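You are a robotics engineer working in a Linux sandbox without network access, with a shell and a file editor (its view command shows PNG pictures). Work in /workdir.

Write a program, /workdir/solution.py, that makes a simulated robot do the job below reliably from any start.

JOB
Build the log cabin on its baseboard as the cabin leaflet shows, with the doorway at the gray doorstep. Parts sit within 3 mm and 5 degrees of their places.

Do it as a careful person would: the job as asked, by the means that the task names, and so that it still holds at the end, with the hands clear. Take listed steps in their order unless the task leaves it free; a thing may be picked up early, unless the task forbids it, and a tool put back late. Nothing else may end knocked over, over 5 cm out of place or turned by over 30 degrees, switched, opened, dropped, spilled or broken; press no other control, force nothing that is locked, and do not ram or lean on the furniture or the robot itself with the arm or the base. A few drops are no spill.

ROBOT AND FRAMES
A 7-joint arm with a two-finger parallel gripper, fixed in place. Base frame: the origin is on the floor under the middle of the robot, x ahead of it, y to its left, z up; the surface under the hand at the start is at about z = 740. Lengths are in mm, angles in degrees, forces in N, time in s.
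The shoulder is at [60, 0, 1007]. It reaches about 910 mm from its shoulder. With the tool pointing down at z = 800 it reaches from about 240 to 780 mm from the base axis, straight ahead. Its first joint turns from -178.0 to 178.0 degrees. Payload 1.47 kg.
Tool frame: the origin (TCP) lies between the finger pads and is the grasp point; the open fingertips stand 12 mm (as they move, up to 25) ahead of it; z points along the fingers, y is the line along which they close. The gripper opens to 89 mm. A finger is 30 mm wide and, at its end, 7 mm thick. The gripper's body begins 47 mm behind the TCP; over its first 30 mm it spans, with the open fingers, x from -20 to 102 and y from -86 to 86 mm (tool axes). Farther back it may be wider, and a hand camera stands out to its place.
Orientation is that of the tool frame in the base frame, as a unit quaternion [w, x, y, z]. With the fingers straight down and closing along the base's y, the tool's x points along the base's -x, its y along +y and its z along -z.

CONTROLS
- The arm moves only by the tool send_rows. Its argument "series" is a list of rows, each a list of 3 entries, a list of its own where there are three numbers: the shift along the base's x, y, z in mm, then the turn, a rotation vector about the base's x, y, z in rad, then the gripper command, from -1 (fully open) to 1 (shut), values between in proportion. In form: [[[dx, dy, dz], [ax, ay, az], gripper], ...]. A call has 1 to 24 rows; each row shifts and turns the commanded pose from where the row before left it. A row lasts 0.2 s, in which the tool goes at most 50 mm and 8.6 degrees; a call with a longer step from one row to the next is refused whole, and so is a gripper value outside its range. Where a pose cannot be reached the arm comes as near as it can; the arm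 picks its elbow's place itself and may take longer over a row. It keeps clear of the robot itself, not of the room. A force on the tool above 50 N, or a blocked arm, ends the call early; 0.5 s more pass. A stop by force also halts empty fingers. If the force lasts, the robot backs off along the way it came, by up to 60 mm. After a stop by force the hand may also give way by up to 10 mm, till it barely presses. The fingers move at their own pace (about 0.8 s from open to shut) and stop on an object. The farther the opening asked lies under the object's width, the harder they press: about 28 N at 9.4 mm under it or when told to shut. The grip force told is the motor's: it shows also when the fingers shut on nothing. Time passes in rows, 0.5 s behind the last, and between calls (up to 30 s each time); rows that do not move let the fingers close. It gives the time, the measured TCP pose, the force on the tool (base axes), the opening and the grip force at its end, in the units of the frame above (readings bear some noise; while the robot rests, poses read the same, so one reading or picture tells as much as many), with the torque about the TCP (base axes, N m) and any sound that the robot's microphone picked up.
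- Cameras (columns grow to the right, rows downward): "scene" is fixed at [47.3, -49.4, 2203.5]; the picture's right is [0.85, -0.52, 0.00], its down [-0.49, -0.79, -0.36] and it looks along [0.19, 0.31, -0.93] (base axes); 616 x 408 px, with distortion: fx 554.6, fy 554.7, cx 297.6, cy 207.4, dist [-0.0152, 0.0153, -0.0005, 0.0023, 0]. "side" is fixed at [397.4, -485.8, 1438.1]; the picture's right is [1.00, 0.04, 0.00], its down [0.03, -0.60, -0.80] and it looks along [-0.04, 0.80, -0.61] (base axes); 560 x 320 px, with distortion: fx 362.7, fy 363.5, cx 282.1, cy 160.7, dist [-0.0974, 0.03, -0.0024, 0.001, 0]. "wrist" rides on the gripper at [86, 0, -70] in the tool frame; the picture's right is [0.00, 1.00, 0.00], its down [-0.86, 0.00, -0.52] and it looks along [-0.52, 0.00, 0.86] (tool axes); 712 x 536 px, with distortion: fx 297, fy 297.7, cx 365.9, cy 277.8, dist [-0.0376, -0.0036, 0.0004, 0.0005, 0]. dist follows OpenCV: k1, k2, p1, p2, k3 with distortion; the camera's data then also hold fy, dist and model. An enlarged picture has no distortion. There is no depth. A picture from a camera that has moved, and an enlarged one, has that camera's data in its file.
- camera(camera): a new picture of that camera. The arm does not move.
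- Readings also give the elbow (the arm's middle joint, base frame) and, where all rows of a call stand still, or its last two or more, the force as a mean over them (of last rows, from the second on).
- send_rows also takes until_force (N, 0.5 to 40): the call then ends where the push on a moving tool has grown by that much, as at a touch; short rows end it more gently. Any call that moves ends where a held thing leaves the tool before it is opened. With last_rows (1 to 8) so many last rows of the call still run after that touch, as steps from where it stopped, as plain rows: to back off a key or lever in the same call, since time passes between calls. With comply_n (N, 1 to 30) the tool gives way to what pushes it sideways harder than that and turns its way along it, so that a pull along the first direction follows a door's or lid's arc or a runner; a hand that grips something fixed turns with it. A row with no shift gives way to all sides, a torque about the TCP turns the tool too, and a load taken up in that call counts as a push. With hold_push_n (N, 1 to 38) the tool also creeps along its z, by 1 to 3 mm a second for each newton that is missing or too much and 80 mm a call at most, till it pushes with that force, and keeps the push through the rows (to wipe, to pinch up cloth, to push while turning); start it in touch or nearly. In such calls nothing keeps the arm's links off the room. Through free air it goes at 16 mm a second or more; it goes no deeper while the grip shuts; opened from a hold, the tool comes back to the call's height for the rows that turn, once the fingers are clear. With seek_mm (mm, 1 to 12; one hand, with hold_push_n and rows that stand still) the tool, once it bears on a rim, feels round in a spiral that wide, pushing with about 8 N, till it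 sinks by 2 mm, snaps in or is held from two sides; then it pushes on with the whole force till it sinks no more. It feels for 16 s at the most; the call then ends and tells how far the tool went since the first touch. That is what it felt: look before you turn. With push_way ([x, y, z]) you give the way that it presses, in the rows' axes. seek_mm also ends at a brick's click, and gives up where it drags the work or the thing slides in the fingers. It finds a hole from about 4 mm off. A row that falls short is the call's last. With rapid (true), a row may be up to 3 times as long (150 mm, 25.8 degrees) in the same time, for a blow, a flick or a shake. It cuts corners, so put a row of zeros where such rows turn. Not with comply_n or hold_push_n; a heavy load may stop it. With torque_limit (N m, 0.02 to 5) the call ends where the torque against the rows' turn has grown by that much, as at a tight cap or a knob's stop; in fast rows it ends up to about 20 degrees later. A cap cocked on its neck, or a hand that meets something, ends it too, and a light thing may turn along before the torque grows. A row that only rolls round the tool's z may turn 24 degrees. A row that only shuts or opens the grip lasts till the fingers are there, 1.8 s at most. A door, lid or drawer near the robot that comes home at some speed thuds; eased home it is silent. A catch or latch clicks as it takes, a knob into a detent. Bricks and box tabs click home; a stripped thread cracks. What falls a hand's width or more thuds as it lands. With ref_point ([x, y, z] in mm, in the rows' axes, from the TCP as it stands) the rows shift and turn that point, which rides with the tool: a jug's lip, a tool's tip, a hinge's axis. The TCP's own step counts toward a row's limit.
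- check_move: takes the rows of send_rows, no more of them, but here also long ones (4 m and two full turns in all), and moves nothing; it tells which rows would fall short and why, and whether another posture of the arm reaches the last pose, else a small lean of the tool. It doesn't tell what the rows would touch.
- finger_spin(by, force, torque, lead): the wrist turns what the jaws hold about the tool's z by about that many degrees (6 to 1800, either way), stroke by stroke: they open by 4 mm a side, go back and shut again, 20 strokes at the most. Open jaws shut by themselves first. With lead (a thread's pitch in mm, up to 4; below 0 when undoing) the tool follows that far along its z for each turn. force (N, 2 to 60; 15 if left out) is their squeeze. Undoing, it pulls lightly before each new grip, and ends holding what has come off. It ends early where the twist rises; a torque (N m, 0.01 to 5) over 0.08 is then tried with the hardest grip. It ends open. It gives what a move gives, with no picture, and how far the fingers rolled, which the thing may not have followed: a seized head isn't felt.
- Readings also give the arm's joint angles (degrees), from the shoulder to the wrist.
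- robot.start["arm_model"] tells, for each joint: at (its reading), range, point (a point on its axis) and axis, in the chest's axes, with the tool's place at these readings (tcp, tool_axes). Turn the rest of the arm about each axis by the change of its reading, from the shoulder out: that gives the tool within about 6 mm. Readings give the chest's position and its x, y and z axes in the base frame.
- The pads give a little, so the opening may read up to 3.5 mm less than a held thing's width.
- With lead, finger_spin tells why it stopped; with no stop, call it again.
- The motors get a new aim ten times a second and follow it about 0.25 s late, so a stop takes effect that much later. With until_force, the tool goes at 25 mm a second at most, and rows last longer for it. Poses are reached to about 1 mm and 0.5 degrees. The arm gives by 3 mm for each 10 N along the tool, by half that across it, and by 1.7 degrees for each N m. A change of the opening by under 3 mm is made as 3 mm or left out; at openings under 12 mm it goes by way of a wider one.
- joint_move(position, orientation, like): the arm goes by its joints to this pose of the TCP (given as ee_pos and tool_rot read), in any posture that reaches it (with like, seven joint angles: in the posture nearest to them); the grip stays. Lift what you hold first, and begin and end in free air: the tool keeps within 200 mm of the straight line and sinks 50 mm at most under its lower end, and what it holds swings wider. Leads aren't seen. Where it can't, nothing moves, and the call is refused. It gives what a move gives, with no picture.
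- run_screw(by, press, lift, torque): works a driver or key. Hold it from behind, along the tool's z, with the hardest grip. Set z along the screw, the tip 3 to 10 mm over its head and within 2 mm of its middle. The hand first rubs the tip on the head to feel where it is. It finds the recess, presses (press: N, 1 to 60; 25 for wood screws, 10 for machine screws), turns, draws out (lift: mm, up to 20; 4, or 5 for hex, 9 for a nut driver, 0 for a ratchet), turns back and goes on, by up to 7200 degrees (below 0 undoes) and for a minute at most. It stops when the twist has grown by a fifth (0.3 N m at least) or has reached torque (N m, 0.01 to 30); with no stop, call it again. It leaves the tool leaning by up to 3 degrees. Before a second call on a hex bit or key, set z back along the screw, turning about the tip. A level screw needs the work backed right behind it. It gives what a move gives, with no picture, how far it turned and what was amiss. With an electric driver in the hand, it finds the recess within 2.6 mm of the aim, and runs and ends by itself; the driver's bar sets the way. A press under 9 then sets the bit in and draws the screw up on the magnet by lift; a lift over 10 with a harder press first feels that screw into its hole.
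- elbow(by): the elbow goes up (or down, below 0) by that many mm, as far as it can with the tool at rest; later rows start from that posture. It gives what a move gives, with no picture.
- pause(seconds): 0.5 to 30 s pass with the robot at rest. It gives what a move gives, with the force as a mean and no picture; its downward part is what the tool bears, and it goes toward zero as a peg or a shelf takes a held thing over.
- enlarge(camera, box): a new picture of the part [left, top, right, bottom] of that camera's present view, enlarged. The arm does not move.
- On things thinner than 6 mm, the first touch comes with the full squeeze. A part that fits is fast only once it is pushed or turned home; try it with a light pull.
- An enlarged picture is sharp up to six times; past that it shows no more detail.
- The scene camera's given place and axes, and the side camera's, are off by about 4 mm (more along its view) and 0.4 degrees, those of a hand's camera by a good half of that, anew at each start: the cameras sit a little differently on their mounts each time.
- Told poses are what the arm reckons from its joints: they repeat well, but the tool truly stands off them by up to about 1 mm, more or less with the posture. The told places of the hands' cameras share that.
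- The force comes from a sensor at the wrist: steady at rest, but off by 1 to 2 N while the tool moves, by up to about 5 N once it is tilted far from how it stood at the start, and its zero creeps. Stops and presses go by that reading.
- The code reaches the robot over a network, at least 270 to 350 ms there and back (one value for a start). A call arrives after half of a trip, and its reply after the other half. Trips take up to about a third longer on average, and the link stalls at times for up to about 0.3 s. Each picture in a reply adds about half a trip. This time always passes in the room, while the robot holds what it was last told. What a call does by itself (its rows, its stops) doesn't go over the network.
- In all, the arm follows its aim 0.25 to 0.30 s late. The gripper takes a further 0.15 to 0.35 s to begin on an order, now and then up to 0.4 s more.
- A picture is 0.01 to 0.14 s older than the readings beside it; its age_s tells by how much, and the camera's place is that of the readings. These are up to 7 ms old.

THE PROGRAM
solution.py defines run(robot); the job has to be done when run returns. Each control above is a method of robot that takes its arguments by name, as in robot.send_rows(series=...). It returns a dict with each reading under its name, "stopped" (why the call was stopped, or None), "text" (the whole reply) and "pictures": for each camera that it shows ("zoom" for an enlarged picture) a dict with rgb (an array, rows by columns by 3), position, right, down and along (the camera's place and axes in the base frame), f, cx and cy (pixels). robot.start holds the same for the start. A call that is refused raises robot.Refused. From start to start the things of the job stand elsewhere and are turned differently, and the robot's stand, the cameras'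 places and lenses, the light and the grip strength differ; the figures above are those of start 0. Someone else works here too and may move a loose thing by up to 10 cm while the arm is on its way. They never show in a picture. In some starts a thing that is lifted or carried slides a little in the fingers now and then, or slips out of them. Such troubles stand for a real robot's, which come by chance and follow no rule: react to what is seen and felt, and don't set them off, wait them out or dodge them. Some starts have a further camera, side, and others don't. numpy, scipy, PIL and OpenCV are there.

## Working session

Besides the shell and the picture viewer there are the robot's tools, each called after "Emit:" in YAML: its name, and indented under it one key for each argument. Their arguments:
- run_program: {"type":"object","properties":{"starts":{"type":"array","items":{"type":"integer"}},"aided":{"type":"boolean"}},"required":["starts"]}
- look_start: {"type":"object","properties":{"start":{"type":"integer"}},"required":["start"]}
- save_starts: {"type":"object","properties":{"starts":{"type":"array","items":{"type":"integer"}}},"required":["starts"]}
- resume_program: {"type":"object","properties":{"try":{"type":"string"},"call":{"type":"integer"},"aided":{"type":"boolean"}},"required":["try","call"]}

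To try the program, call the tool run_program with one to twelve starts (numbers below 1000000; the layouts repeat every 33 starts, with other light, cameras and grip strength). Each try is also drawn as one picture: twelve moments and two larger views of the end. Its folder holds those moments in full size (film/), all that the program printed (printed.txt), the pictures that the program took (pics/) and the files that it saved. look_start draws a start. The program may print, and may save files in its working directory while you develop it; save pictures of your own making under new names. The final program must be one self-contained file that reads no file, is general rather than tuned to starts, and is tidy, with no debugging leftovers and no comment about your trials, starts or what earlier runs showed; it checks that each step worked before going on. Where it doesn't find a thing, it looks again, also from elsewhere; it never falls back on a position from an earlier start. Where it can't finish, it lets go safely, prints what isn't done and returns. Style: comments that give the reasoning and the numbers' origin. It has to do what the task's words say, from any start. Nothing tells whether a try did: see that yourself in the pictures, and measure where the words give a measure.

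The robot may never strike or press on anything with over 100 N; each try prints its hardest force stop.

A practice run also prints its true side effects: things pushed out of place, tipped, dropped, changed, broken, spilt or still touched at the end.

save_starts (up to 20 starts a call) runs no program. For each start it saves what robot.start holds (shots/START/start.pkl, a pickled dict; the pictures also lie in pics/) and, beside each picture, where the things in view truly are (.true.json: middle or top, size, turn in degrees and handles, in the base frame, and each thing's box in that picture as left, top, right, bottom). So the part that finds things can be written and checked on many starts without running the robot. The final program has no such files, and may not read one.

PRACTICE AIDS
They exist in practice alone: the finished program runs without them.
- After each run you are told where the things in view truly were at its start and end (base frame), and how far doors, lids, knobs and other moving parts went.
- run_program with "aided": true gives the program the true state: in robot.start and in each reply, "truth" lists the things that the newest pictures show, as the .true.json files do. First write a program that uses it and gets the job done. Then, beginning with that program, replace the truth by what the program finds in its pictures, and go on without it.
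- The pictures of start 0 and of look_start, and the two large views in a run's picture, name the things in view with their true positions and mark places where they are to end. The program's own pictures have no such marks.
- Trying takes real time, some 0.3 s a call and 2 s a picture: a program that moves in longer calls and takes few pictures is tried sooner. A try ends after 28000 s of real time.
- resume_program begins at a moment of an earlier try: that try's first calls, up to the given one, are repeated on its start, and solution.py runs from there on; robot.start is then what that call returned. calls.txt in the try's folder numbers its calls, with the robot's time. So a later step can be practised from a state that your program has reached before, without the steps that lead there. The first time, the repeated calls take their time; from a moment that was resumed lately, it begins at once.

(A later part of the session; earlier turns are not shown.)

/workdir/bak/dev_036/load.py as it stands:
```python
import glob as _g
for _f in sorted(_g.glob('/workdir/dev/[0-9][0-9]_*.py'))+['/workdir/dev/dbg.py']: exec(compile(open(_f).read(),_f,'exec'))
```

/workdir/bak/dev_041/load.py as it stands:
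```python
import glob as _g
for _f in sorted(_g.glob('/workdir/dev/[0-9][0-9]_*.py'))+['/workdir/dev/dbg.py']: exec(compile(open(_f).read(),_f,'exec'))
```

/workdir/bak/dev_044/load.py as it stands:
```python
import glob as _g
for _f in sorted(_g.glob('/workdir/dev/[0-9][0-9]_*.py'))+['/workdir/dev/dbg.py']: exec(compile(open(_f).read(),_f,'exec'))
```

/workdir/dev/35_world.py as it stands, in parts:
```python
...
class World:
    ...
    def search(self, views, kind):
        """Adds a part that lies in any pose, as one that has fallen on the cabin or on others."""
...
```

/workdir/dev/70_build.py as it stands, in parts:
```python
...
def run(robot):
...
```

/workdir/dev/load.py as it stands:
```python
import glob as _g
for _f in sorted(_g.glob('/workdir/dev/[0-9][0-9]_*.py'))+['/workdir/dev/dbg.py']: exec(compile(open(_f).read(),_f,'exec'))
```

View /workdir/runs/044_start70/film.png

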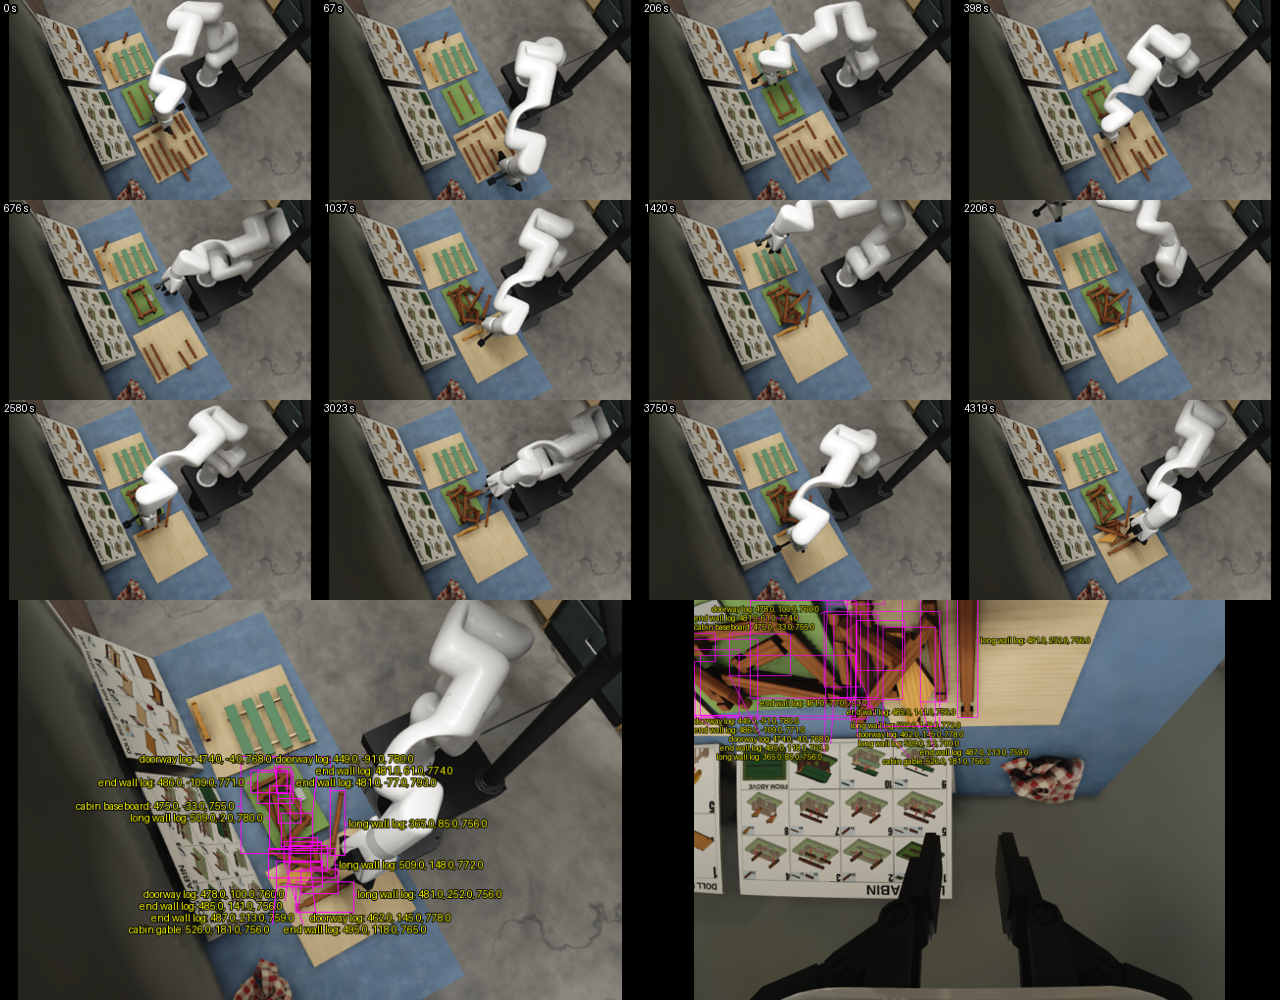

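```bash
cd /workdir; sed -n '1,100p' runs/044_start70/log.txt | cut -c1-200; sed -n '560,595p' runs/044_start70/calls.txt | cut -c1-250; ls runs/044_start70/pics | sed -n '1,400p' | tr '\n' ' ' | cut -c1-3000
```

```text
   unwind 20 [83.9, -12.7, -144.1, 85.3, -7.4, 84.5, 5.0] [-63.4, 10.6, -2.0, 85.4, 0.3, 84.0, 0.0] clock: 36.4
ee_pos: [281.9, -481.5, 1080.1]
tool_rot: [0.001
67 map base [472.9 -29.1 755.9] yaw -89.5 pitch 0.0 roll 0.1 m 0.75 mount [-0.88, -1.24, 1.73, -0.2, 0.05, 0.17] tz 740.4 boards 2 lumps 3 rails 4 {'long': 4, 'end': 6, 'slat': 4, 'door': 4, 'gable': 
67 fetch left end log of course 1
73  examine end [313.4 184.7 759.2] yaw 91.9 pitch -0.0 roll -0.0 m 0.62
82  pick end [313.5 184.8 759.2] yaw 91.8 pitch -0.0 roll -0.0 m 0.67 hold [ 5.   0.  17.7] lean 0 open 20.4 -> 14.4
85  line_up dhold [0.21, 0.22, -0.53, 0.01, 0.35, 0.06] m 0.66 dbase [0.33, -0.07, -0.02] m 0.77
   h -0.2 True
98 == left end log of course 1 off 0.10 [ 0.2  0.   0.2 -0.   0.1 -0. ] m 0.66 t 178
98 fetch right end log of course 1
104  examine end [345.5 187.5 759.2] yaw 94.1 pitch -0.0 roll -0.0 m 0.63
113  pick end [345.7 188.  759.2] yaw 94.0 pitch -0.0 roll -0.0 m 0.71 hold [ 0.   0.  17.7] lean 0 open 26.4 -> 14.4
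116  line_up dhold [0.12, 0.22, -0.09, 0.0, 0.16, 0.05] m 0.65 dbase [-0.15, -0.38, -0.01] m 0.62
   h 0.3 True
129 == right end log of course 1 off 0.30 [-0.5 -0.7  0.3 -0.   0.1  0.1] m 0.68 t 229
129 fetch back long log of course 2
136  examine long [489.8 303.4 759.2] yaw 91.9 pitch 0.0 roll 0.0 m 0.59
146  pick long [489.6 303.7 759.2] yaw 91.8 pitch 0.0 roll 0.0 m 0.66 hold [-7.   0.  17.7] lean 0 open 26.4 -> 14.4
150  line_up dhold [0.42, 0.28, -0.29, 0.0, 0.29, 0.03] m 0.73 dbase [0.13, -0.23, 0.01] m 0.80
   h -0.3 True
163 == back long log of course 2 off 0.21 [-0.4  0.1  0.5 -0.2 -0.1 -0.2] m 0.79 t 289
163 fetch left doorway log of course 2
169  examine door [464.8 152.3 759.1] yaw -178.1 pitch -0.0 roll -0.0 m 0.77
178  pick door [464.4 152.4 759.1] yaw -178.0 pitch -0.0 roll -0.0 m 0.65 hold [13.   0.  17.7] lean 0 open 26.4 -> 14.4
181  line_up dhold [0.45, 0.22, -0.9, 0.01, 0.78, 0.07] m 0.68 dbase [-0.18, 0.3, 0.01] m 0.78
   h 0.3 True
194 == left doorway log of course 2 off 0.49 [ 0.5 -1.2  0.7  0.   0.6  0.1] m 0.75 t 344
194 fetch right doorway log of course 2
201  examine door [564.6 155.3 759.1] yaw -178.1 pitch -0.0 roll -0.0 m 0.76
210  pick door [564.4 155.4 759.1] yaw -178.1 pitch -0.0 roll -0.0 m 0.60 hold [13.  -0.  17.7] lean 0 open 26.4 -> 14.4
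217  put door [506.3 171.5 758.9] yaw -179.7 pitch -0.1 roll 0.1 m 0.60
217 fetch right doorway log of course 2
223  examine door [506.3 171.4 759.1] yaw -179.8 pitch -0.0 roll -0.0 m 0.76
232  pick door [505.9 171.6 759.1] yaw -179.7 pitch -0.0 roll -0.0 m 0.65 hold [13.   0.  17.7] lean 0 open 26.4 -> 14.4
236  line_up dhold [1.62, 0.2, 0.29, 0.0, -1.36, 0.06] m 0.67 dbase [-0.01, 0.14, -0.05] m 0.79
   h 0.9 True
250 == right doorway log of course 2 off 0.20 [-0.1  0.3  0.5 -0.   0.5 -0.1] m 0.73 t 442
250 fetch left end log of course 3
257  examine end [403.6 187.4 759.1] yaw 91.9 pitch -0.0 roll -0.0 m 0.68
266  pick end [403.2 187.6 759.1] yaw 91.8 pitch -0.0 roll -0.0 m 0.72 hold [ 0.   0.  17.7] lean 0 open 26.4 -> 14.4
269  line_up dhold [-0.03, 0.14, -0.41, -0.0, 0.55, 0.06] m 0.60 dbase [0.24, -0.55, -0.0] m 0.50
   h 0.1 True
282 == left end log of course 3 off 0.07 [-0.2 -0.  -0.   0.3  0.1 -0.2] m 0.74 t 495
282 fetch right end log of course 3
289  examine end [308.6 330.6 759.1] yaw 91.8 pitch -0.0 roll 0.0 m 0.65
298  pick end [308.8 330.6 759.1] yaw 91.8 pitch -0.0 roll 0.0 m 0.68 hold [ 0.   0.  17.7] lean 0 open 26.4 -> 14.4
302  line_up dhold [0.34, 0.2, -0.29, 0.01, 0.21, 0.11] m 0.64 dbase [-0.16, -0.61, -0.04] m 0.51
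   h 0.3 True
315 == right end log of course 3 off 0.10 [-0.  -0.2  0.2 -0.3  0.1  0.3] m 0.75 t 550
315 fetch back long log of course 4
322  examine long [447.3 379.  759.1] yaw 92.8 pitch 0.0 roll 0.0 m 0.62
332  pick long [446.8 379.1 759.1] yaw 92.5 pitch -0.0 roll 0.0 m 0.65 hold [-17.    0.   17.7] lean 0 open 26.4 -> 14.4
336  line_up dhold [0.11, 0.25, 0.71, 0.0, 1.34, 0.06] m 0.72 dbase [0.23, -0.12, -0.0] m 0.63
   h 2.1 True
344  line_up dhold [-0.0, 0.03, 0.51, -0.0, -0.22, -0.05] m 0.71 dbase [-0.04, -0.16, 0.02] m 0.63
   h 2.0 True
357 == back long log of course 4 off 0.19 [-0.3 -0.5 -0.1 -0.1 -0.  -0.2] m 0.78 t 623
357 fetch left doorway log of course 4
365  examine door [ 389.6 -459.   759.2] yaw 50.5 pitch -0.0 roll 0.0 m 0.69
374  pick door [ 389.8 -458.8  759.2] yaw 50.4 pitch -0.0 roll 0.0 m 0.67 hold [13.   0.  17.7] lean 0 open 26.4 -> 14.4
377  line_up dhold [0.33, 0.15, -0.86, -0.0, 0.49, 0.12] m 0.66 dbase [0.51, 0.14, -0.03] m 0.77
   h 0.5 True
391 == left doorway log of course 4 off 0.33 [-0.4  0.6  0.6 -0.   0.5  0.1] m 0.74 t 682
391 fetch right doorway log of course 4
399  examine door [ 524.  -458.1  759.2] yaw 46.3 pitch -0.0 roll 0.0 m 0.72
408  pick door [ 524.3 -458.   759.2] yaw 46.1 pitch -0.0 roll 0.0 m 0.69 hold [13.   0.  17.7] lean 0 open 26.4 -> 14.4
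412  line_up dhold [0.47, 0.24, -0.87, 0.0, 0.73, 0.06] m 0.65 dbase [-0.56, -0.16, 0.08] m 0.79
   h 0.2 True
424 == right doorway log of course 4 off 0.19 [-0.2  0.5  0.2  0.   0.6 -0.2] m 0.74 t 740
424 fetch left end log of course 5
431  examine end [353.6 331.9 759.1] yaw 91.8 pitch -0.0 roll -0.0 m 0.55
440  pick end [353.5 332.  759.1] yaw 91.8 pitch -0.0 roll -0.0 m 0.68 hold [ 0.   0.  17.7] lean 0 open 26.4 -> 14.4
444  line_up dhold [0.45, 0.21, -0.43, 0.0, 0.39, 0.01] m 0.62 dbase [0.11, -0.3, 0.04] m 0.56
   h 0.2 True
459 == left end log of course 5 off 0.24 [-0.7  0.1  0.2  0.2  0.1  0.1] m 0.75 t 799
459 fetch right end log of course 5
467  examine end [413.3 369.7 759.1] yaw 96.7 pitch -0.0 roll 0.0 m 0.57
476  pick end [413.5 369.9 759.1] yaw 96.8 pitch -0.0 roll 0.0 m 0.65 hold [ 0.   0.  17.7] lean 0 open 26.4 -> 14.4
480  line_up dhold [0.01, 0.23, -0.29, 0.02, 0.3, 0.11] m 0.64 dbase [-0.31, -0.43, -0.05] m 0.55
   h 0.3 True
495 == right end log of course 5 off 0.36 [-1.1 -0.2  0.2  0.1  0.1 -0.1] m 0.74 t 858
495 fetch back long log of course 6
501  examine long [534.8 304.6 759.1] yaw 91.9 pitch 0.0 roll 0.0 m 0.62
511  pick long [534.3 305.2 759.1] yaw 91.6 pitch 0.0 roll 0.0 m 0.68 hold [-7.   0.  17.7] lean 0 open 26.4 -> 14.4
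515  line_up dhold [0.61, 0.19, -0.65, 0.0, 0.83, 0.12] m 0.71 dbase [0.23, -0.42, -0.03] m 0.65
   h -0.0 True
528 == back long log of course 6 off 0.14 [-0.4  0.   0.2 -0.4  0.   0.2] m 0.78 t 918
528 fetch front long log of course 6
535  examine long [579.7 306.3 759.1] yaw 91.9 pitch -0.0 roll 0.0 m 0.65
544  pick long [579.1 306.6 759.1] yaw 91.5 pitch -0.0 roll 0.0 m 0.67 hold [-7.   0.  17.7] lean 0 open 26.4 -> 14.4
549  line_up dhold [0.54, 0.2, -0.63, -0.0, 0.38, 0.09] m 0.66 dbase [-0.04, -0.17, 0.05] m 0.79
   h 0.5 True
563 == front long log of course 6 off 0.28 [ 0.6  0.1  0.5 -0.   0.  -0.2] m 0.79 t 978
563 fetch left gable of course 7
570  examine gable [ 550.1 -278.2  775. ] yaw 86.5 pitch -0.0 roll -0.0 m 0.61
579  pick gable [ 550.  -278.1  775. ] yaw 86.3 pitch 0.0 roll -0.0 m 0.72 hold [-0.  -0.  28.2] lean 0 open 26.4 -> 14.4
582  line_up dhold [1.21, -1.1, 0.54, 0.01, -0.85, -0.41] m 0.34 dbase [0.19, -0.44, 0.03] m 0.61
TROUBLE With 6 parts to go: something is in the way of the left gable of course 7.
   h -43.6 True
560 974.9 s send_rows
561 976.3 s pause
562 977.7 s pause
563 978.0 s enlarge
564 981.4 s send_rows
565 982.6 s elbow
566 983.9 s pause
567 984.3 s enlarge
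568 986.9 s send_rows
569 988.4 s pause
570 988.7 s enlarge
571 990.7 s send_rows
572 993.7 s send_rows
573 995.0 s pause
574 995.5 s enlarge
575 997.0 s send_rows
576 999.7 s send_rows
577 1001.4 s send_rows
578 1003.1 s send_rows
579 1004.8 s send_rows
580 1009.5 s send_rows
581 1010.8 s pause
582 1011.1 s enlarge
583 1013.1 s send_rows
584 1014.7 s send_rows
585 1016.1 s pause
586 1018.8 s send_rows
587 1020.5 s send_rows
588 1022.0 s send_rows
589 1023.3 s pause
590 1024.8 s send_rows
591 1026.2 s send_rows
592 1028.3 s send_rows
593 1029.7 s pause
594 1030.0 s enlarge
595 1032.7 s send_rows
000_scene.json 000_scene.png 000_side.json 000_side.png 000_wrist.json 000_wrist.png 001_scene.json 001_scene.png 006_zoom.json 006_zoom.png 011_zoom.json 011_zoom.png 015_zoom.json 015_zoom.png 020_zoom.json 020_zoom.png 030_zoom.json 030_zoom.png 033_zoom.json 033_zoom.png 038_zoom.json 038_zoom.png 042_zoom.json 042_zoom.png 047_zoom.json 047_zoom.png 052_zoom.json 052_zoom.png 056_zoom.json 056_zoom.png 061_zoom.json 061_zoom.png 066_zoom.json 066_zoom.png 071_zoom.json 071_zoom.png 075_zoom.json 075_zoom.png 079_zoom.json 079_zoom.png 089_zoom.json 089_zoom.png 092_zoom.json 092_zoom.png 097_zoom.json 097_zoom.png 1002_zoom.json 1002_zoom.png 1005_zoom.json 1005_zoom.png 1009_zoom.json 1009_zoom.png 1013_zoom.json 1013_zoom.png 1017_zoom.json 1017_zoom.png 1020_zoom.json 1020_zoom.png 1023_zoom.json 1023_zoom.png 1027_zoom.json 1027_zoom.png 1030_zoom.json 1030_zoom.png 1035_zoom.json 1035_zoom.png 1039_zoom.json 1039_zoom.png 1042_zoom.json 1042_zoom.png 1046_zoom.json 1046_zoom.png 1053_zoom.json 1053_zoom.png 1056_zoom.json 1056_zoom.png 1059_zoom.json 1059_zoom.png 1062_zoom.json 1062_zoom.png 1066_zoom.json 1066_zoom.png 1070_zoom.json 1070_zoom.png 1073_zoom.json 1073_zoom.png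 1078_zoom.json 1078_zoom.png 107_zoom.json 107_zoom.png 1082_zoom.json 1082_zoom.png 1085_zoom.json 1085_zoom.png 1089_zoom.json 1089_zoom.png 1092_zoom.json 1092_zoom.png 1095_zoom.json 1095_zoom.png 1098_zoom.json 1098_zoom.png 1101_zoom.json 1101_zoom.png 1104_zoom.json 1104_zoom.png 1109_zoom.json 1109_zoom.png 1112_zoom.json 1112_zoom.png 1117_zoom.json 1117_zoom.png 1120_zoom.json 1120_zoom.png 1123_zoom.json 1123_zoom.png 1127_zoom.json 1127_zoom.png 1131_zoom.json 1131_zoom.png 1134_zoom.json 1134_zoom.png 1137_zoom.json 1137_zoom.png 1141_zoom.json 1141_zoom.png 1145_zoom.json 1145_zoom.png 1148_zoom.json 1148_zoom.png 1151_zoom.json 1151_zoom.png 1155_zoom.json 1155_zoom.png 1159_zoom.json 1159_zoom.png 1162_zoom.json 1162_zoom.png 1165_zoom.json 1165_zoom.png 1170_zoom.json 1170_zoom.png 1173_zoom.json 1173_zoom.png 1177_zoom.json 1177_zoom.png 1180_zoom.json 1180_zoom.png 1183_zoom.json 1183_zoom.png 1186_zoom.json 1186_zoom.png 1190_zoom.json 1190_zoom.png 119_zoom.json 119_zoom.png 1201_zoom.json 1201_zoom.png 1204_zoom.json 1204_zoom.png 1216_zoom.json 1216_zoom.png 1219_zoom.json 1219_zoom.png 122_zoom.json 122_zoom.png 1230_zoom.json 1230_zoom.png 1233_zoom.json 1233_zoom.png 1242_zoom.json 1242_zoom.png 1246_zoom.json 1246_zoom.png 1250_zoom.json 1250_zoom.png 1253_zoom.json 1253_zoom.png 1257_zoom.json 1257_zoom.png 125_zoom.json 125_zoom.png 1261_zoom.json 1261_zoom.png 1265_zoom.json 1265_zoom.png 1268_zoom.json 1268_zoom.png 1271_zoom.json 1271_zoom.png 1275_zoom.json 1275_zoom.png 1280_zoom.json 1280_zoom.png 1283_zoom.json 1283_zoom.png 1286_zoom.json 1286_zoom.png 1290_zoom.json 1290_zoom.png 1294_zoom.json 1294_zoom.png 1297_zoom.json 1297_zoom.png 129_zoom.json 129_zoom.png 1300_zoom.json 1300_zoom.png 1303_zoom.json 1303_zoom.png 1307_
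```

```bash
cd /workdir; cat tmp/p.py; cat tmp/m.py; ls runs/044_start70/o*.jpg | tr '\n' ' '
```

```text
# p.py run cols scale call-numbers -> tmp/a.png
import sys,subprocess
exec(open('/workdir/dev/load.py').read())
subprocess.run(['python3','/workdir/tmp/m.py',sys.argv[2],sys.argv[3]]+[picfile(sys.argv[1],int(n)) for n in sys.argv[4:]])
import sys,cv2,numpy as np
from PIL import Image
# m.py cols scale files...
cols=int(sys.argv[1]); sc=float(sys.argv[2]); fs=sys.argv[3:]
ims=[cv2.resize(np.array(Image.open(f).convert('RGB')),None,fx=sc,fy=sc,interpolation=cv2.INTER_AREA if sc<1 else cv2.INTER_CUBIC) for f in fs]
w=max(i.shape[1] for i in ims);h=max(i.shape[0] for i in ims); rows=(len(ims)+cols-1)//cols
M=np.zeros((h*rows,w*cols,3),'u1')
for k,i in enumerate(ims):
    M[(k//cols)*h:(k//cols)*h+i.shape[0],(k%cols)*w:(k%cols)*w+i.shape[1]]=i
    cv2.putText(M,fs[k].split('/')[-1],((k%cols)*w+3,(k//cols)*h+14),0,.5,(255,255,0))
Image.fromarray(M).save('/workdir/tmp/a.png')
runs/044_start70/o0085.jpg runs/044_start70/o0095.jpg runs/044_start70/o0098.jpg runs/044_start70/o0116.jpg runs/044_start70/o0125.jpg runs/044_start70/o0129.jpg runs/044_start70/o0150.jpg runs/044_start70/o0159.jpg runs/044_start70/o0163.jpg runs/044_start70/o0181.jpg runs/044_start70/o0191.jpg runs/044_start70/o0194.jpg runs/044_start70/o0236.jpg runs/044_start70/o0246.jpg runs/044_start70/o0250.jpg runs/044_start70/o0269.jpg runs/044_start70/o0279.jpg runs/044_start70/o0282.jpg runs/044_start70/o0302.jpg runs/044_start70/o0312.jpg runs/044_start70/o0315.jpg runs/044_start70/o0336.jpg runs/044_start70/o0344.jpg runs/044_start70/o0354.jpg runs/044_start70/o0357.jpg runs/044_start70/o0377.jpg runs/044_start70/o0388.jpg runs/044_start70/o0391.jpg runs/044_start70/o0412.jpg runs/044_start70/o0421.jpg runs/044_start70/o0424.jpg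 runs/044_start70/o0444.jpg runs/044_start70/o0455.jpg runs/044_start70/o0459.jpg runs/044_start70/o0480.jpg runs/044_start70/o0491.jpg runs/044_start70/o0495.jpg runs/044_start70/o0515.jpg runs/044_start70/o0525.jpg runs/044_start70/o0528.jpg runs/044_start70/o0549.jpg runs/044_start70/o0559.jpg runs/044_start70/o0563.jpg runs/044_start70/o0582.jpg runs/044_start70/o0652.jpg 
```

```bash
cd /workdir; python3 tmp/p.py 044_start70 3 0.7 559 563 574 582 594; cp tmp/a.png tmp/b.png; python3 tmp/m.py 2 0.9 runs/044_start70/o0582.jpg runs/044_start70/o0563.jpg; ls runs/044_start70/film; head -c 1500 runs/044_start70/printed.txt
```

```text
00_0s.png
01_67s.png
02_206s.png
03_398s.png
04_676s.png
05_1037s.png
06_1420s.png
07_2206s.png
08_2580s.png
09_3023s.png
10_3750s.png
11_4319s.png
With 6 parts to go: something is in the way of the left gable of course 7.
With 6 parts to go: the gable isn't where it was seen.
With 6 parts to go: the gable has slid in the fingers.
With 6 parts to go: the gable isn't where it was seen.
With 6 parts to go: the back long log of course 6 isn't to be seen in its seat.
With 7 parts to go: the long log isn't where it was seen.
With 7 parts to go: the front long log of course 6 isn't to be seen in its seat.
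With 8 parts to go: the long log isn't where it was seen.
With 8 parts to go: the left end log of course 5 isn't to be seen in its seat.
With 9 parts to go: the left doorway log of course 4 isn't to be seen in its seat.
With 10 parts to go: the right end log of course 5 isn't to be seen in its seat.
With 11 parts to go: the doorway log isn't where it was seen.
With 11 parts to go: the doorway log isn't where it was seen.
With 11 parts to go: stopped in row 8: the force on the tool changed by as much as was asked; the commanded pose now lies on the row's line, as far along as the tool got.
With 12 parts to go: the long log isn't where it was seen.
With 12 parts to go: the long log isn't where it was seen.
With 12 parts to go: the long log isn't where it was seen.
With 12 parts to go: the long log isn't where it was seen.
With 12 parts to go: the long log isn't where it was seen.
With 12 parts to go: the long log isn't where it was seen.
With 12 parts to go: the end log isn't where it was seen.
With 12 parts to go: the long log
```

View /workdir/tmp/b.png

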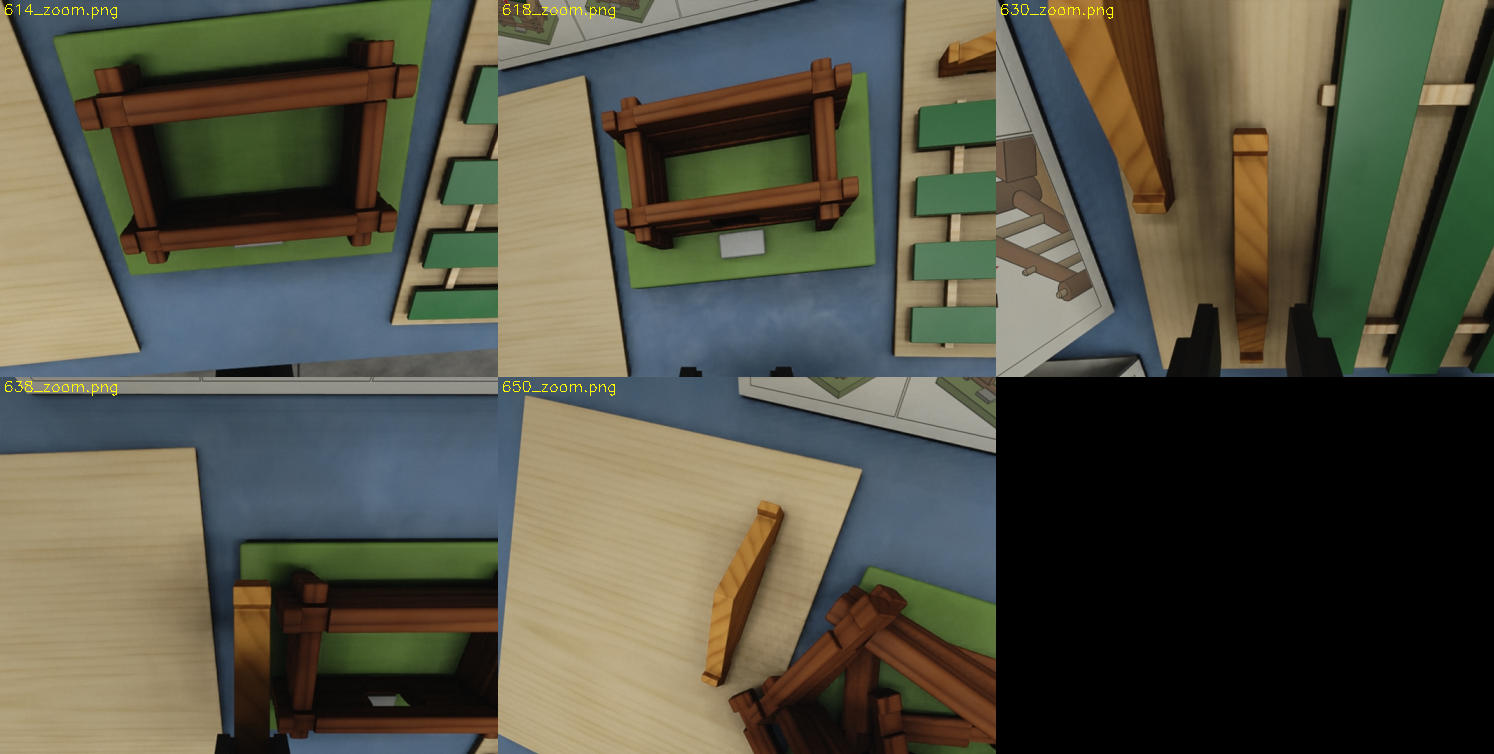

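```bash
cd /workdir; grep -A3 "fetch left gable" runs/044_start77/log.txt runs/044_start84/log.txt| cut -c1-200; python3 - <<'E'
import re,subprocess
L=open('runs/044_start77/log.txt').read().split('fetch left gable')[1]
n=int(re.search(r'(\d+)  line_up',L).group(1))
subprocess.run(['python3','tmp/m.py','3','0.75','runs/044_start70/o0582.jpg','runs/044_start77/o%04d.jpg'%n,'runs/044_start70/o0652.jpg'])
E
cat dev/25_seats.py; sed -n 1,210p dev/20_shapes.py
```

```text
runs/044_start77/log.txt:592 fetch left gable of course 7
runs/044_start77/log.txt-599  examine gable [ 491.  -127.3  775.1] yaw 89.8 pitch 0.0 roll -0.0 m 0.66
runs/044_start77/log.txt-608  pick gable [ 491.4 -127.9  775.1] yaw 89.7 pitch 0.0 roll -0.0 m 0.71 hold [-0.  -0.  28.2] lean 0 open 26.4 -> 14.4
runs/044_start77/log.txt-611  line_up dhold [0.05, -0.32, -0.21, -0.02, 0.25, -0.05] m 0.60 dbase [0.43, -0.39, -0.02] m 0.63
--
runs/044_start84/log.txt:548 fetch left gable of course 7
runs/044_start84/log.txt-555  examine gable [ 545.1 -128.3  775. ] yaw 90.3 pitch 0.0 roll -0.0 m 0.65
runs/044_start84/log.txt-565  pick gable [ 545.8 -128.3  775. ] yaw 90.0 pitch 0.0 roll -0.0 m 0.72 hold [-0.  -0.  28.2] lean 0 open 26.4 -> 14.4
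runs/044_start84/log.txt-568  line_up dhold [0.46, -0.34, -0.41, -0.01, 0.37, -0.07] m 0.63 dbase [0.15, -0.31, -0.0] m 0.59

# ---------------------------------------------------------------- the cabin

HALF_TURNS = [np.eye(4), turn(x=180), turn(z=180), turn(y=180)]
# The turns that leave a part alike.
TWINS = {"long": HALF_TURNS, "end": HALF_TURNS, "slat": HALF_TURNS,
         "door": HALF_TURNS[:2], "gable": HALF_TURNS[::2]}


class Seat:
    """A part's place in the cabin, as a pose in the baseboard's frame."""

    def __init__(self, name, kind, T):
        self.name, self.kind, self.T = name, kind, T
        self.entries = [T]         # the poses in which the part may be let go
        if kind == "slat":
            # Square to the back slope the hand would be out of reach, and its lower finger would
            # land on the slat below. So a slat is let go less steep than the roof and 2 mm over
            # it, far enough up the slope to fall clear of its stop, to which it then slides.
            # The farther off the cabin stands, the less steep it has to be.
            edge = shift(y=SLAT_W / 2, z=-SLAT_H / 2)
            self.entries = [T @ shift(0, 3.5 + less / 10, 2.0) @ edge @ turn(x=-less) @ inv(edge)
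                            for less in (7, 10, 13, 17, 21, 26, 31, 36)]


def leaflet_seats():
    """The cabin leaflet's steps 2 to 10. Each course lies half a log over the one before."""
    seats = []
    for course in range(1, 8):
        z = course * LOG_H / 2
        sides = (("left", -1), ("right", 1))
        if course % 2:
            kind = "end" if course < 7 else "gable"
            parts = [(side, kind, shift(s * BAY_X, 0, z) @ turn(z=90)) for side, s in sides]
        else:
            parts = [("back", "long", shift(0, BAY_Y, z))]
            parts += [("front", "long", shift(0, -BAY_Y, z))] if course == 6 else [
                (side, "door", shift(s * (BAY_X - 18.5), -BAY_Y, z) @ turn(z=90 - s * 90))
                for side, s in sides]
        seats += [Seat(f"{side} {NAMES[kind]} of course {course}", kind, T)
                  for side, kind, T in parts]
    eave = shift(0, -EAVE_X, 3 * LOG_H + EAVE_Z) @ turn(x=SLOPE)
    return seats + [Seat(f"{row} {side} roof slat", "slat",
                         turn(z=yaw) @ eave @ shift(y=(k + 0.5) * SLAT_W, z=SLAT_H / 2))
                    for k, row in enumerate(("lower", "upper"))
                    for side, yaw in (("back", 180), ("front", 0))]


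SEATS = leaflet_seats()

# ---------------------------------------------------------------- the parts
# All sizes were measured in enlarged pictures of the parts. A part's x runs
# along it and its z points up when it stands as in the cabin.

LOG_W, LOG_H = 14.4, 19.5          # section of a log
LOG_ROUND = 3.4                    # radius of the section's corners
CHAMFER = 0.8                      # on the ends and on the notches' shoulders
NOTCH_W, NOTCH_D = 15.8, LOG_H / 4
BAY_X, BAY_Y = 76.0, 38.0          # the walls' middles on the baseboard
BASE_H = 21.2                      # the baseboard's thickness
GABLE_L, GABLE_W, GABLE_H = 134.0, 14.4, 51.2
EAVE_X, EAVE_Z = 58.3, 17.3        # the corner where a gable's slope meets its lip
SLOPE = 30.0
BOARD_H = 9.0                      # the two boards on which the parts are laid out
RAIL_H, RAIL_X = 8.0, 65.0         # the two square rails under the slats, and where they cross them
SLAT_L, SLAT_W, SLAT_H = 200.0, 32.6, 6.0


class Shape:
    """A rigid thing made of convex pieces, each given as (paint, corners)."""

    def __init__(self, pieces):
        self.paints = [paint for paint, _ in pieces]
        self.corners = [np.array(c, float) for _, c in pieces]
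        self.points = np.vstack(self.corners)
        self.low, self.high = self.points.min(0), self.points.max(0)
        hulls = [ConvexHull(c) for c in self.corners]
        self.planes = [np.unique(h.equations.round(5), axis=0) for h in hulls]
        # For keeping clear of it, pieces that lie in one row count as one solid.
        lanes = {}
        for paint, corners in zip(self.paints, self.corners):
            lanes.setdefault((paint, round(corners[:, 1].mean())), []).extend(corners)
        self.solids = [np.unique(ConvexHull(c).equations.round(5), axis=0) for c in lanes.values()]
        rows = [row for k, hull in enumerate(hulls) for row in self._edge_samples(k, hull)]
        self.at, self.tangent, self.side_a, self.side_b, self.span, self.piece = (
            np.array(column) for column in zip(*rows))

    def contains(self, points):
        return np.any([(points @ planes[:, :3].T + planes[:, 3]).max(1) < 0
                       for planes in self.planes], axis=0)

    def core(self):
        """Points that fill the shape, one for each 8 cubic mm."""
        lines = [np.arange(a + 1 + (b - a) % 2 / 2, b, 2.0) for a, b in zip(self.low, self.high)]
        points = np.stack(np.meshgrid(*lines), -1).reshape(-1, 3)
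        return points[self.contains(points)]

    @property
    def weight(self):
        """The middle of its weight."""
        return self.core.mean(0)

    def _edge_samples(self, k, hull, step=2.5):
        for face, (corners, neighbours) in enumerate(zip(hull.simplices, hull.neighbors)):
            for opposite, other in enumerate(neighbours):
                a, b = hull.equations[face, :3], hull.equations[other, :3]
                if other < face or a @ b > 0.9999:
                    continue
                p, q = hull.points[np.delete(corners, opposite)]
                length = np.linalg.norm(q - p)
                count = max(1, round(length / step))
                for point in p + np.outer((np.arange(count) + 0.5) / count, q - p):
                    # Where two pieces of one paint join, the picture shows no edge.
                    if not any((planes[:, :3] @ point + planes[:, 3]).max() < 0.02
                               for j, planes in enumerate(self.planes)
                               if j != k and self.paints[j] == self.paints[k]):
                        yield point, (q - p) / length, a, b, length / count, k


def box(x0, x1, y0, y1, z0, z1):
    return list(itertools.product((x0, x1), (y0, y1), (z0, z1)))


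def log_section(inset=0.0):
    arc = np.radians([0, 30, 60, 90])
    return [(sy * (LOG_W / 2 - LOG_ROUND + (LOG_ROUND - inset) * math.cos(a)),
             sz * (LOG_H / 2 - LOG_ROUND + (LOG_ROUND - inset) * math.sin(a)))
            for sy in (-1, 1) for sz in (-1, 1) for a in arc]


def log_pieces(length, notches, y=0.0, sill=False):
    """A log; a sill is a log's upper half."""
    floor = 0.0 if sill else -LOG_H
    cuts = [-length / 2] + [n + s * NOTCH_W / 2 for n in notches for s in (-1, 1)] + [length / 2]
    pieces = [[(x, y + sy, max(sz, floor))
               for x, inset in ((a, CHAMFER), (a + CHAMFER, 0), (b - CHAMFER, 0), (b, CHAMFER))
               for sy, sz in log_section(inset)] for a, b in zip(cuts[::2], cuts[1::2])]
    neck = NOTCH_W / 2 + CHAMFER
    pieces += [box(n - neck, n + neck, y - LOG_W / 2, y + LOG_W / 2, max(-NOTCH_D, floor), NOTCH_D)
               for n in notches]
    return [("log", corners) for corners in pieces]


def gable_pieces():
    """The origin lies half a log's height over the foot, as for the logs."""
    inner, outer, end = BAY_Y - NOTCH_W / 2, BAY_Y + NOTCH_W / 2, GABLE_L / 2
    outlines = [[(-EAVE_X, NOTCH_D), (EAVE_X, NOTCH_D), (EAVE_X, EAVE_Z), (0, GABLE_H),
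                 (-EAVE_X, EAVE_Z)], [(-inner, 0), (inner, 0), (inner, NOTCH_D), (-inner, NOTCH_D)]]
    for s in (-1, 1):
        lip = [(EAVE_X, 0), (end, 0), (end, 19.4), (61.3, 22.0), (EAVE_X, EAVE_Z)]
        foot = [(outer, 0), (EAVE_X, 0), (EAVE_X, NOTCH_D), (outer, NOTCH_D)]
        outlines += [[(s * x, z) for x, z in outline] for outline in (lip, foot)]
    return [("gable", [(x, s * GABLE_W / 2, z - LOG_H / 2) for x, z in outline for s in (-1, 1)])
            for outline in outlines]


SHAPES = {
    "long": Shape(log_pieces(190.0, (-BAY_X, BAY_X))),
    "end": Shape(log_pieces(114.0, (-BAY_Y, BAY_Y))),
    "door": Shape(log_pieces(75.0, (18.5,))),        # its notch is at the +x end
    "gable": Shape(gable_pieces()),
    "slat": Shape([("slat", box(-SLAT_L / 2, SLAT_L / 2, -SLAT_W / 2, SLAT_W / 2,
                                -SLAT_H / 2, SLAT_H / 2))]),
    # The rails' stretch under one slat; the slats are laid out 57 mm apart.
    "rails": Shape([("board", box(-29, 29, y - RAIL_H / 2, y + RAIL_H / 2, 0, RAIL_H))
                    for y in (-RAIL_X, RAIL_X)]),
    "board": Shape([("board", box(-145, 145, -159.5, 159.5, 0, BOARD_H))]),
    # The baseboard's origin lies between its two sills; the doorstep is toward -y.
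    "base": Shape([("base", box(-121.8, 121.8, -91.8, 75.6, -BASE_H, -1.5)
                    + box(-118.8, 118.8, -88.8, 72.6, -BASE_H, 0)),
                   ("step", box(-21.2, 21.2, -71.2, -48.8, 0, 5.7))]
                  + log_pieces(190.0, (-BAY_X, BAY_X), -BAY_Y, sill=True)
                  + log_pieces(190.0, (-BAY_X, BAY_X), BAY_Y, sill=True)),
}
NAMES = {"long": "long log", "end": "end log", "door": "doorway log", "gable": "gable",
         "slat": "roof slat"}


class Body:
    """A thing of some kind and its pose in the base frame."""

    def __init__(self, kind, T, shape=None):
        self.kind, self.shape, self.T = kind, shape or SHAPES[kind], T
        self.aloft = False         # in the hand it casts no shadow on its own outline
        self.match = 0.0           # share of its outline that the last fit found in the pictures
        self.seat = None           # its place in the cabin, once it is built in
        self.drift = np.zeros(3)   # how far it was seen off that, in the baseboard's axes
        self.error = 0.0           # the same, as a share of the tolerance

    @property
    def T(self):
        return self._T

    @T.setter
    def T(self, T):
        self._T, self.points = T, carry(T, self.shape.points)
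        self.low, self.high = self.points.min(0), self.points.max(0)

    @property
    def name(self):
        return NAMES[self.kind]

    @property
    def middle(self):
        return carry(self.T, (self.shape.low + self.shape.high) / 2)

    @property
    def size(self):
        return self.shape.high - self.shape.low

    @property
    def resting(self):
        """The quarter turns about x that bring the body's z nearest to upright."""
        return max((turn(x=angle) for angle in (0, 90, 180, 270)), key=lambda Q: (self.T @ Q)[2, 2])

    @property
    def upright(self):
        return abs(self.resting[2, 2]) > 0.5

    def near(self, other, gap):
        """A rough test: may the two be within that gap?"""
        spans = np.linalg.norm(self.size) + np.linalg.norm(other.size)
        return np.linalg.norm(self.middle - other.middle) < spans / 2 + gap

    def overlap(self, other):
        """The volume that the two bodies would have to share."""
        return 8.0 * other.shape.contains(carry(inv(other.T) @ self.T, self.shape.core)).sum()

    def distance(self, points):
        """How far each point lies outside the body, at the least; below 0 inside."""
        local = carry(inv(self.T), points)
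        found = np.maximum(local - self.shape.high, self.shape.low - local).max(-1)
        close = found < 25
        found[close] = np.min([(local[close] @ planes[:, :3].T + planes[:, 3]).max(-1, initial=-99)
                               for planes in self.shape.solids], axis=0)
        return found

    def hits(self, eye, targets, short=0.3):
        """For each target, the piece (or -1) that the sight line meets `short` mm before it."""
        back = inv(self.T)
        eye, targets = carry(back, eye), carry(back, targets)
        rays = targets - eye
        ends = 1 - short / np.linalg.norm(rays, axis=1)
        first, found = ends.copy(), np.full(len(targets), -1)
        with np.errstate(divide="ignore", invalid="ignore"):
            cuts = (np.array([self.shape.low, self.shape.high])[:, None] - eye) / rays
            near = np.flatnonzero(cuts.min(0).max(1) < np.minimum(cuts.max(0).min(1), ends))
            for k, planes in enumerate(self.shape.planes if len(near) else ()):
                # The pieces are shrunk a little, or an edge would hide itself.
                gap = planes[:, :3] @ eye + planes[:, 3] + 0.08
                rate = rays[near] @ planes[:, :3].T
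                cut = -gap / rate
                enter = np.where(rate < 0, cut, 0).max(1)
                leave = np.where(rate >= 0, cut, np.inf).min(1)
                met = (enter < leave) & (enter < first[near])
                first[near[met]], found[near[met]] = enter[met], k
        return found
```

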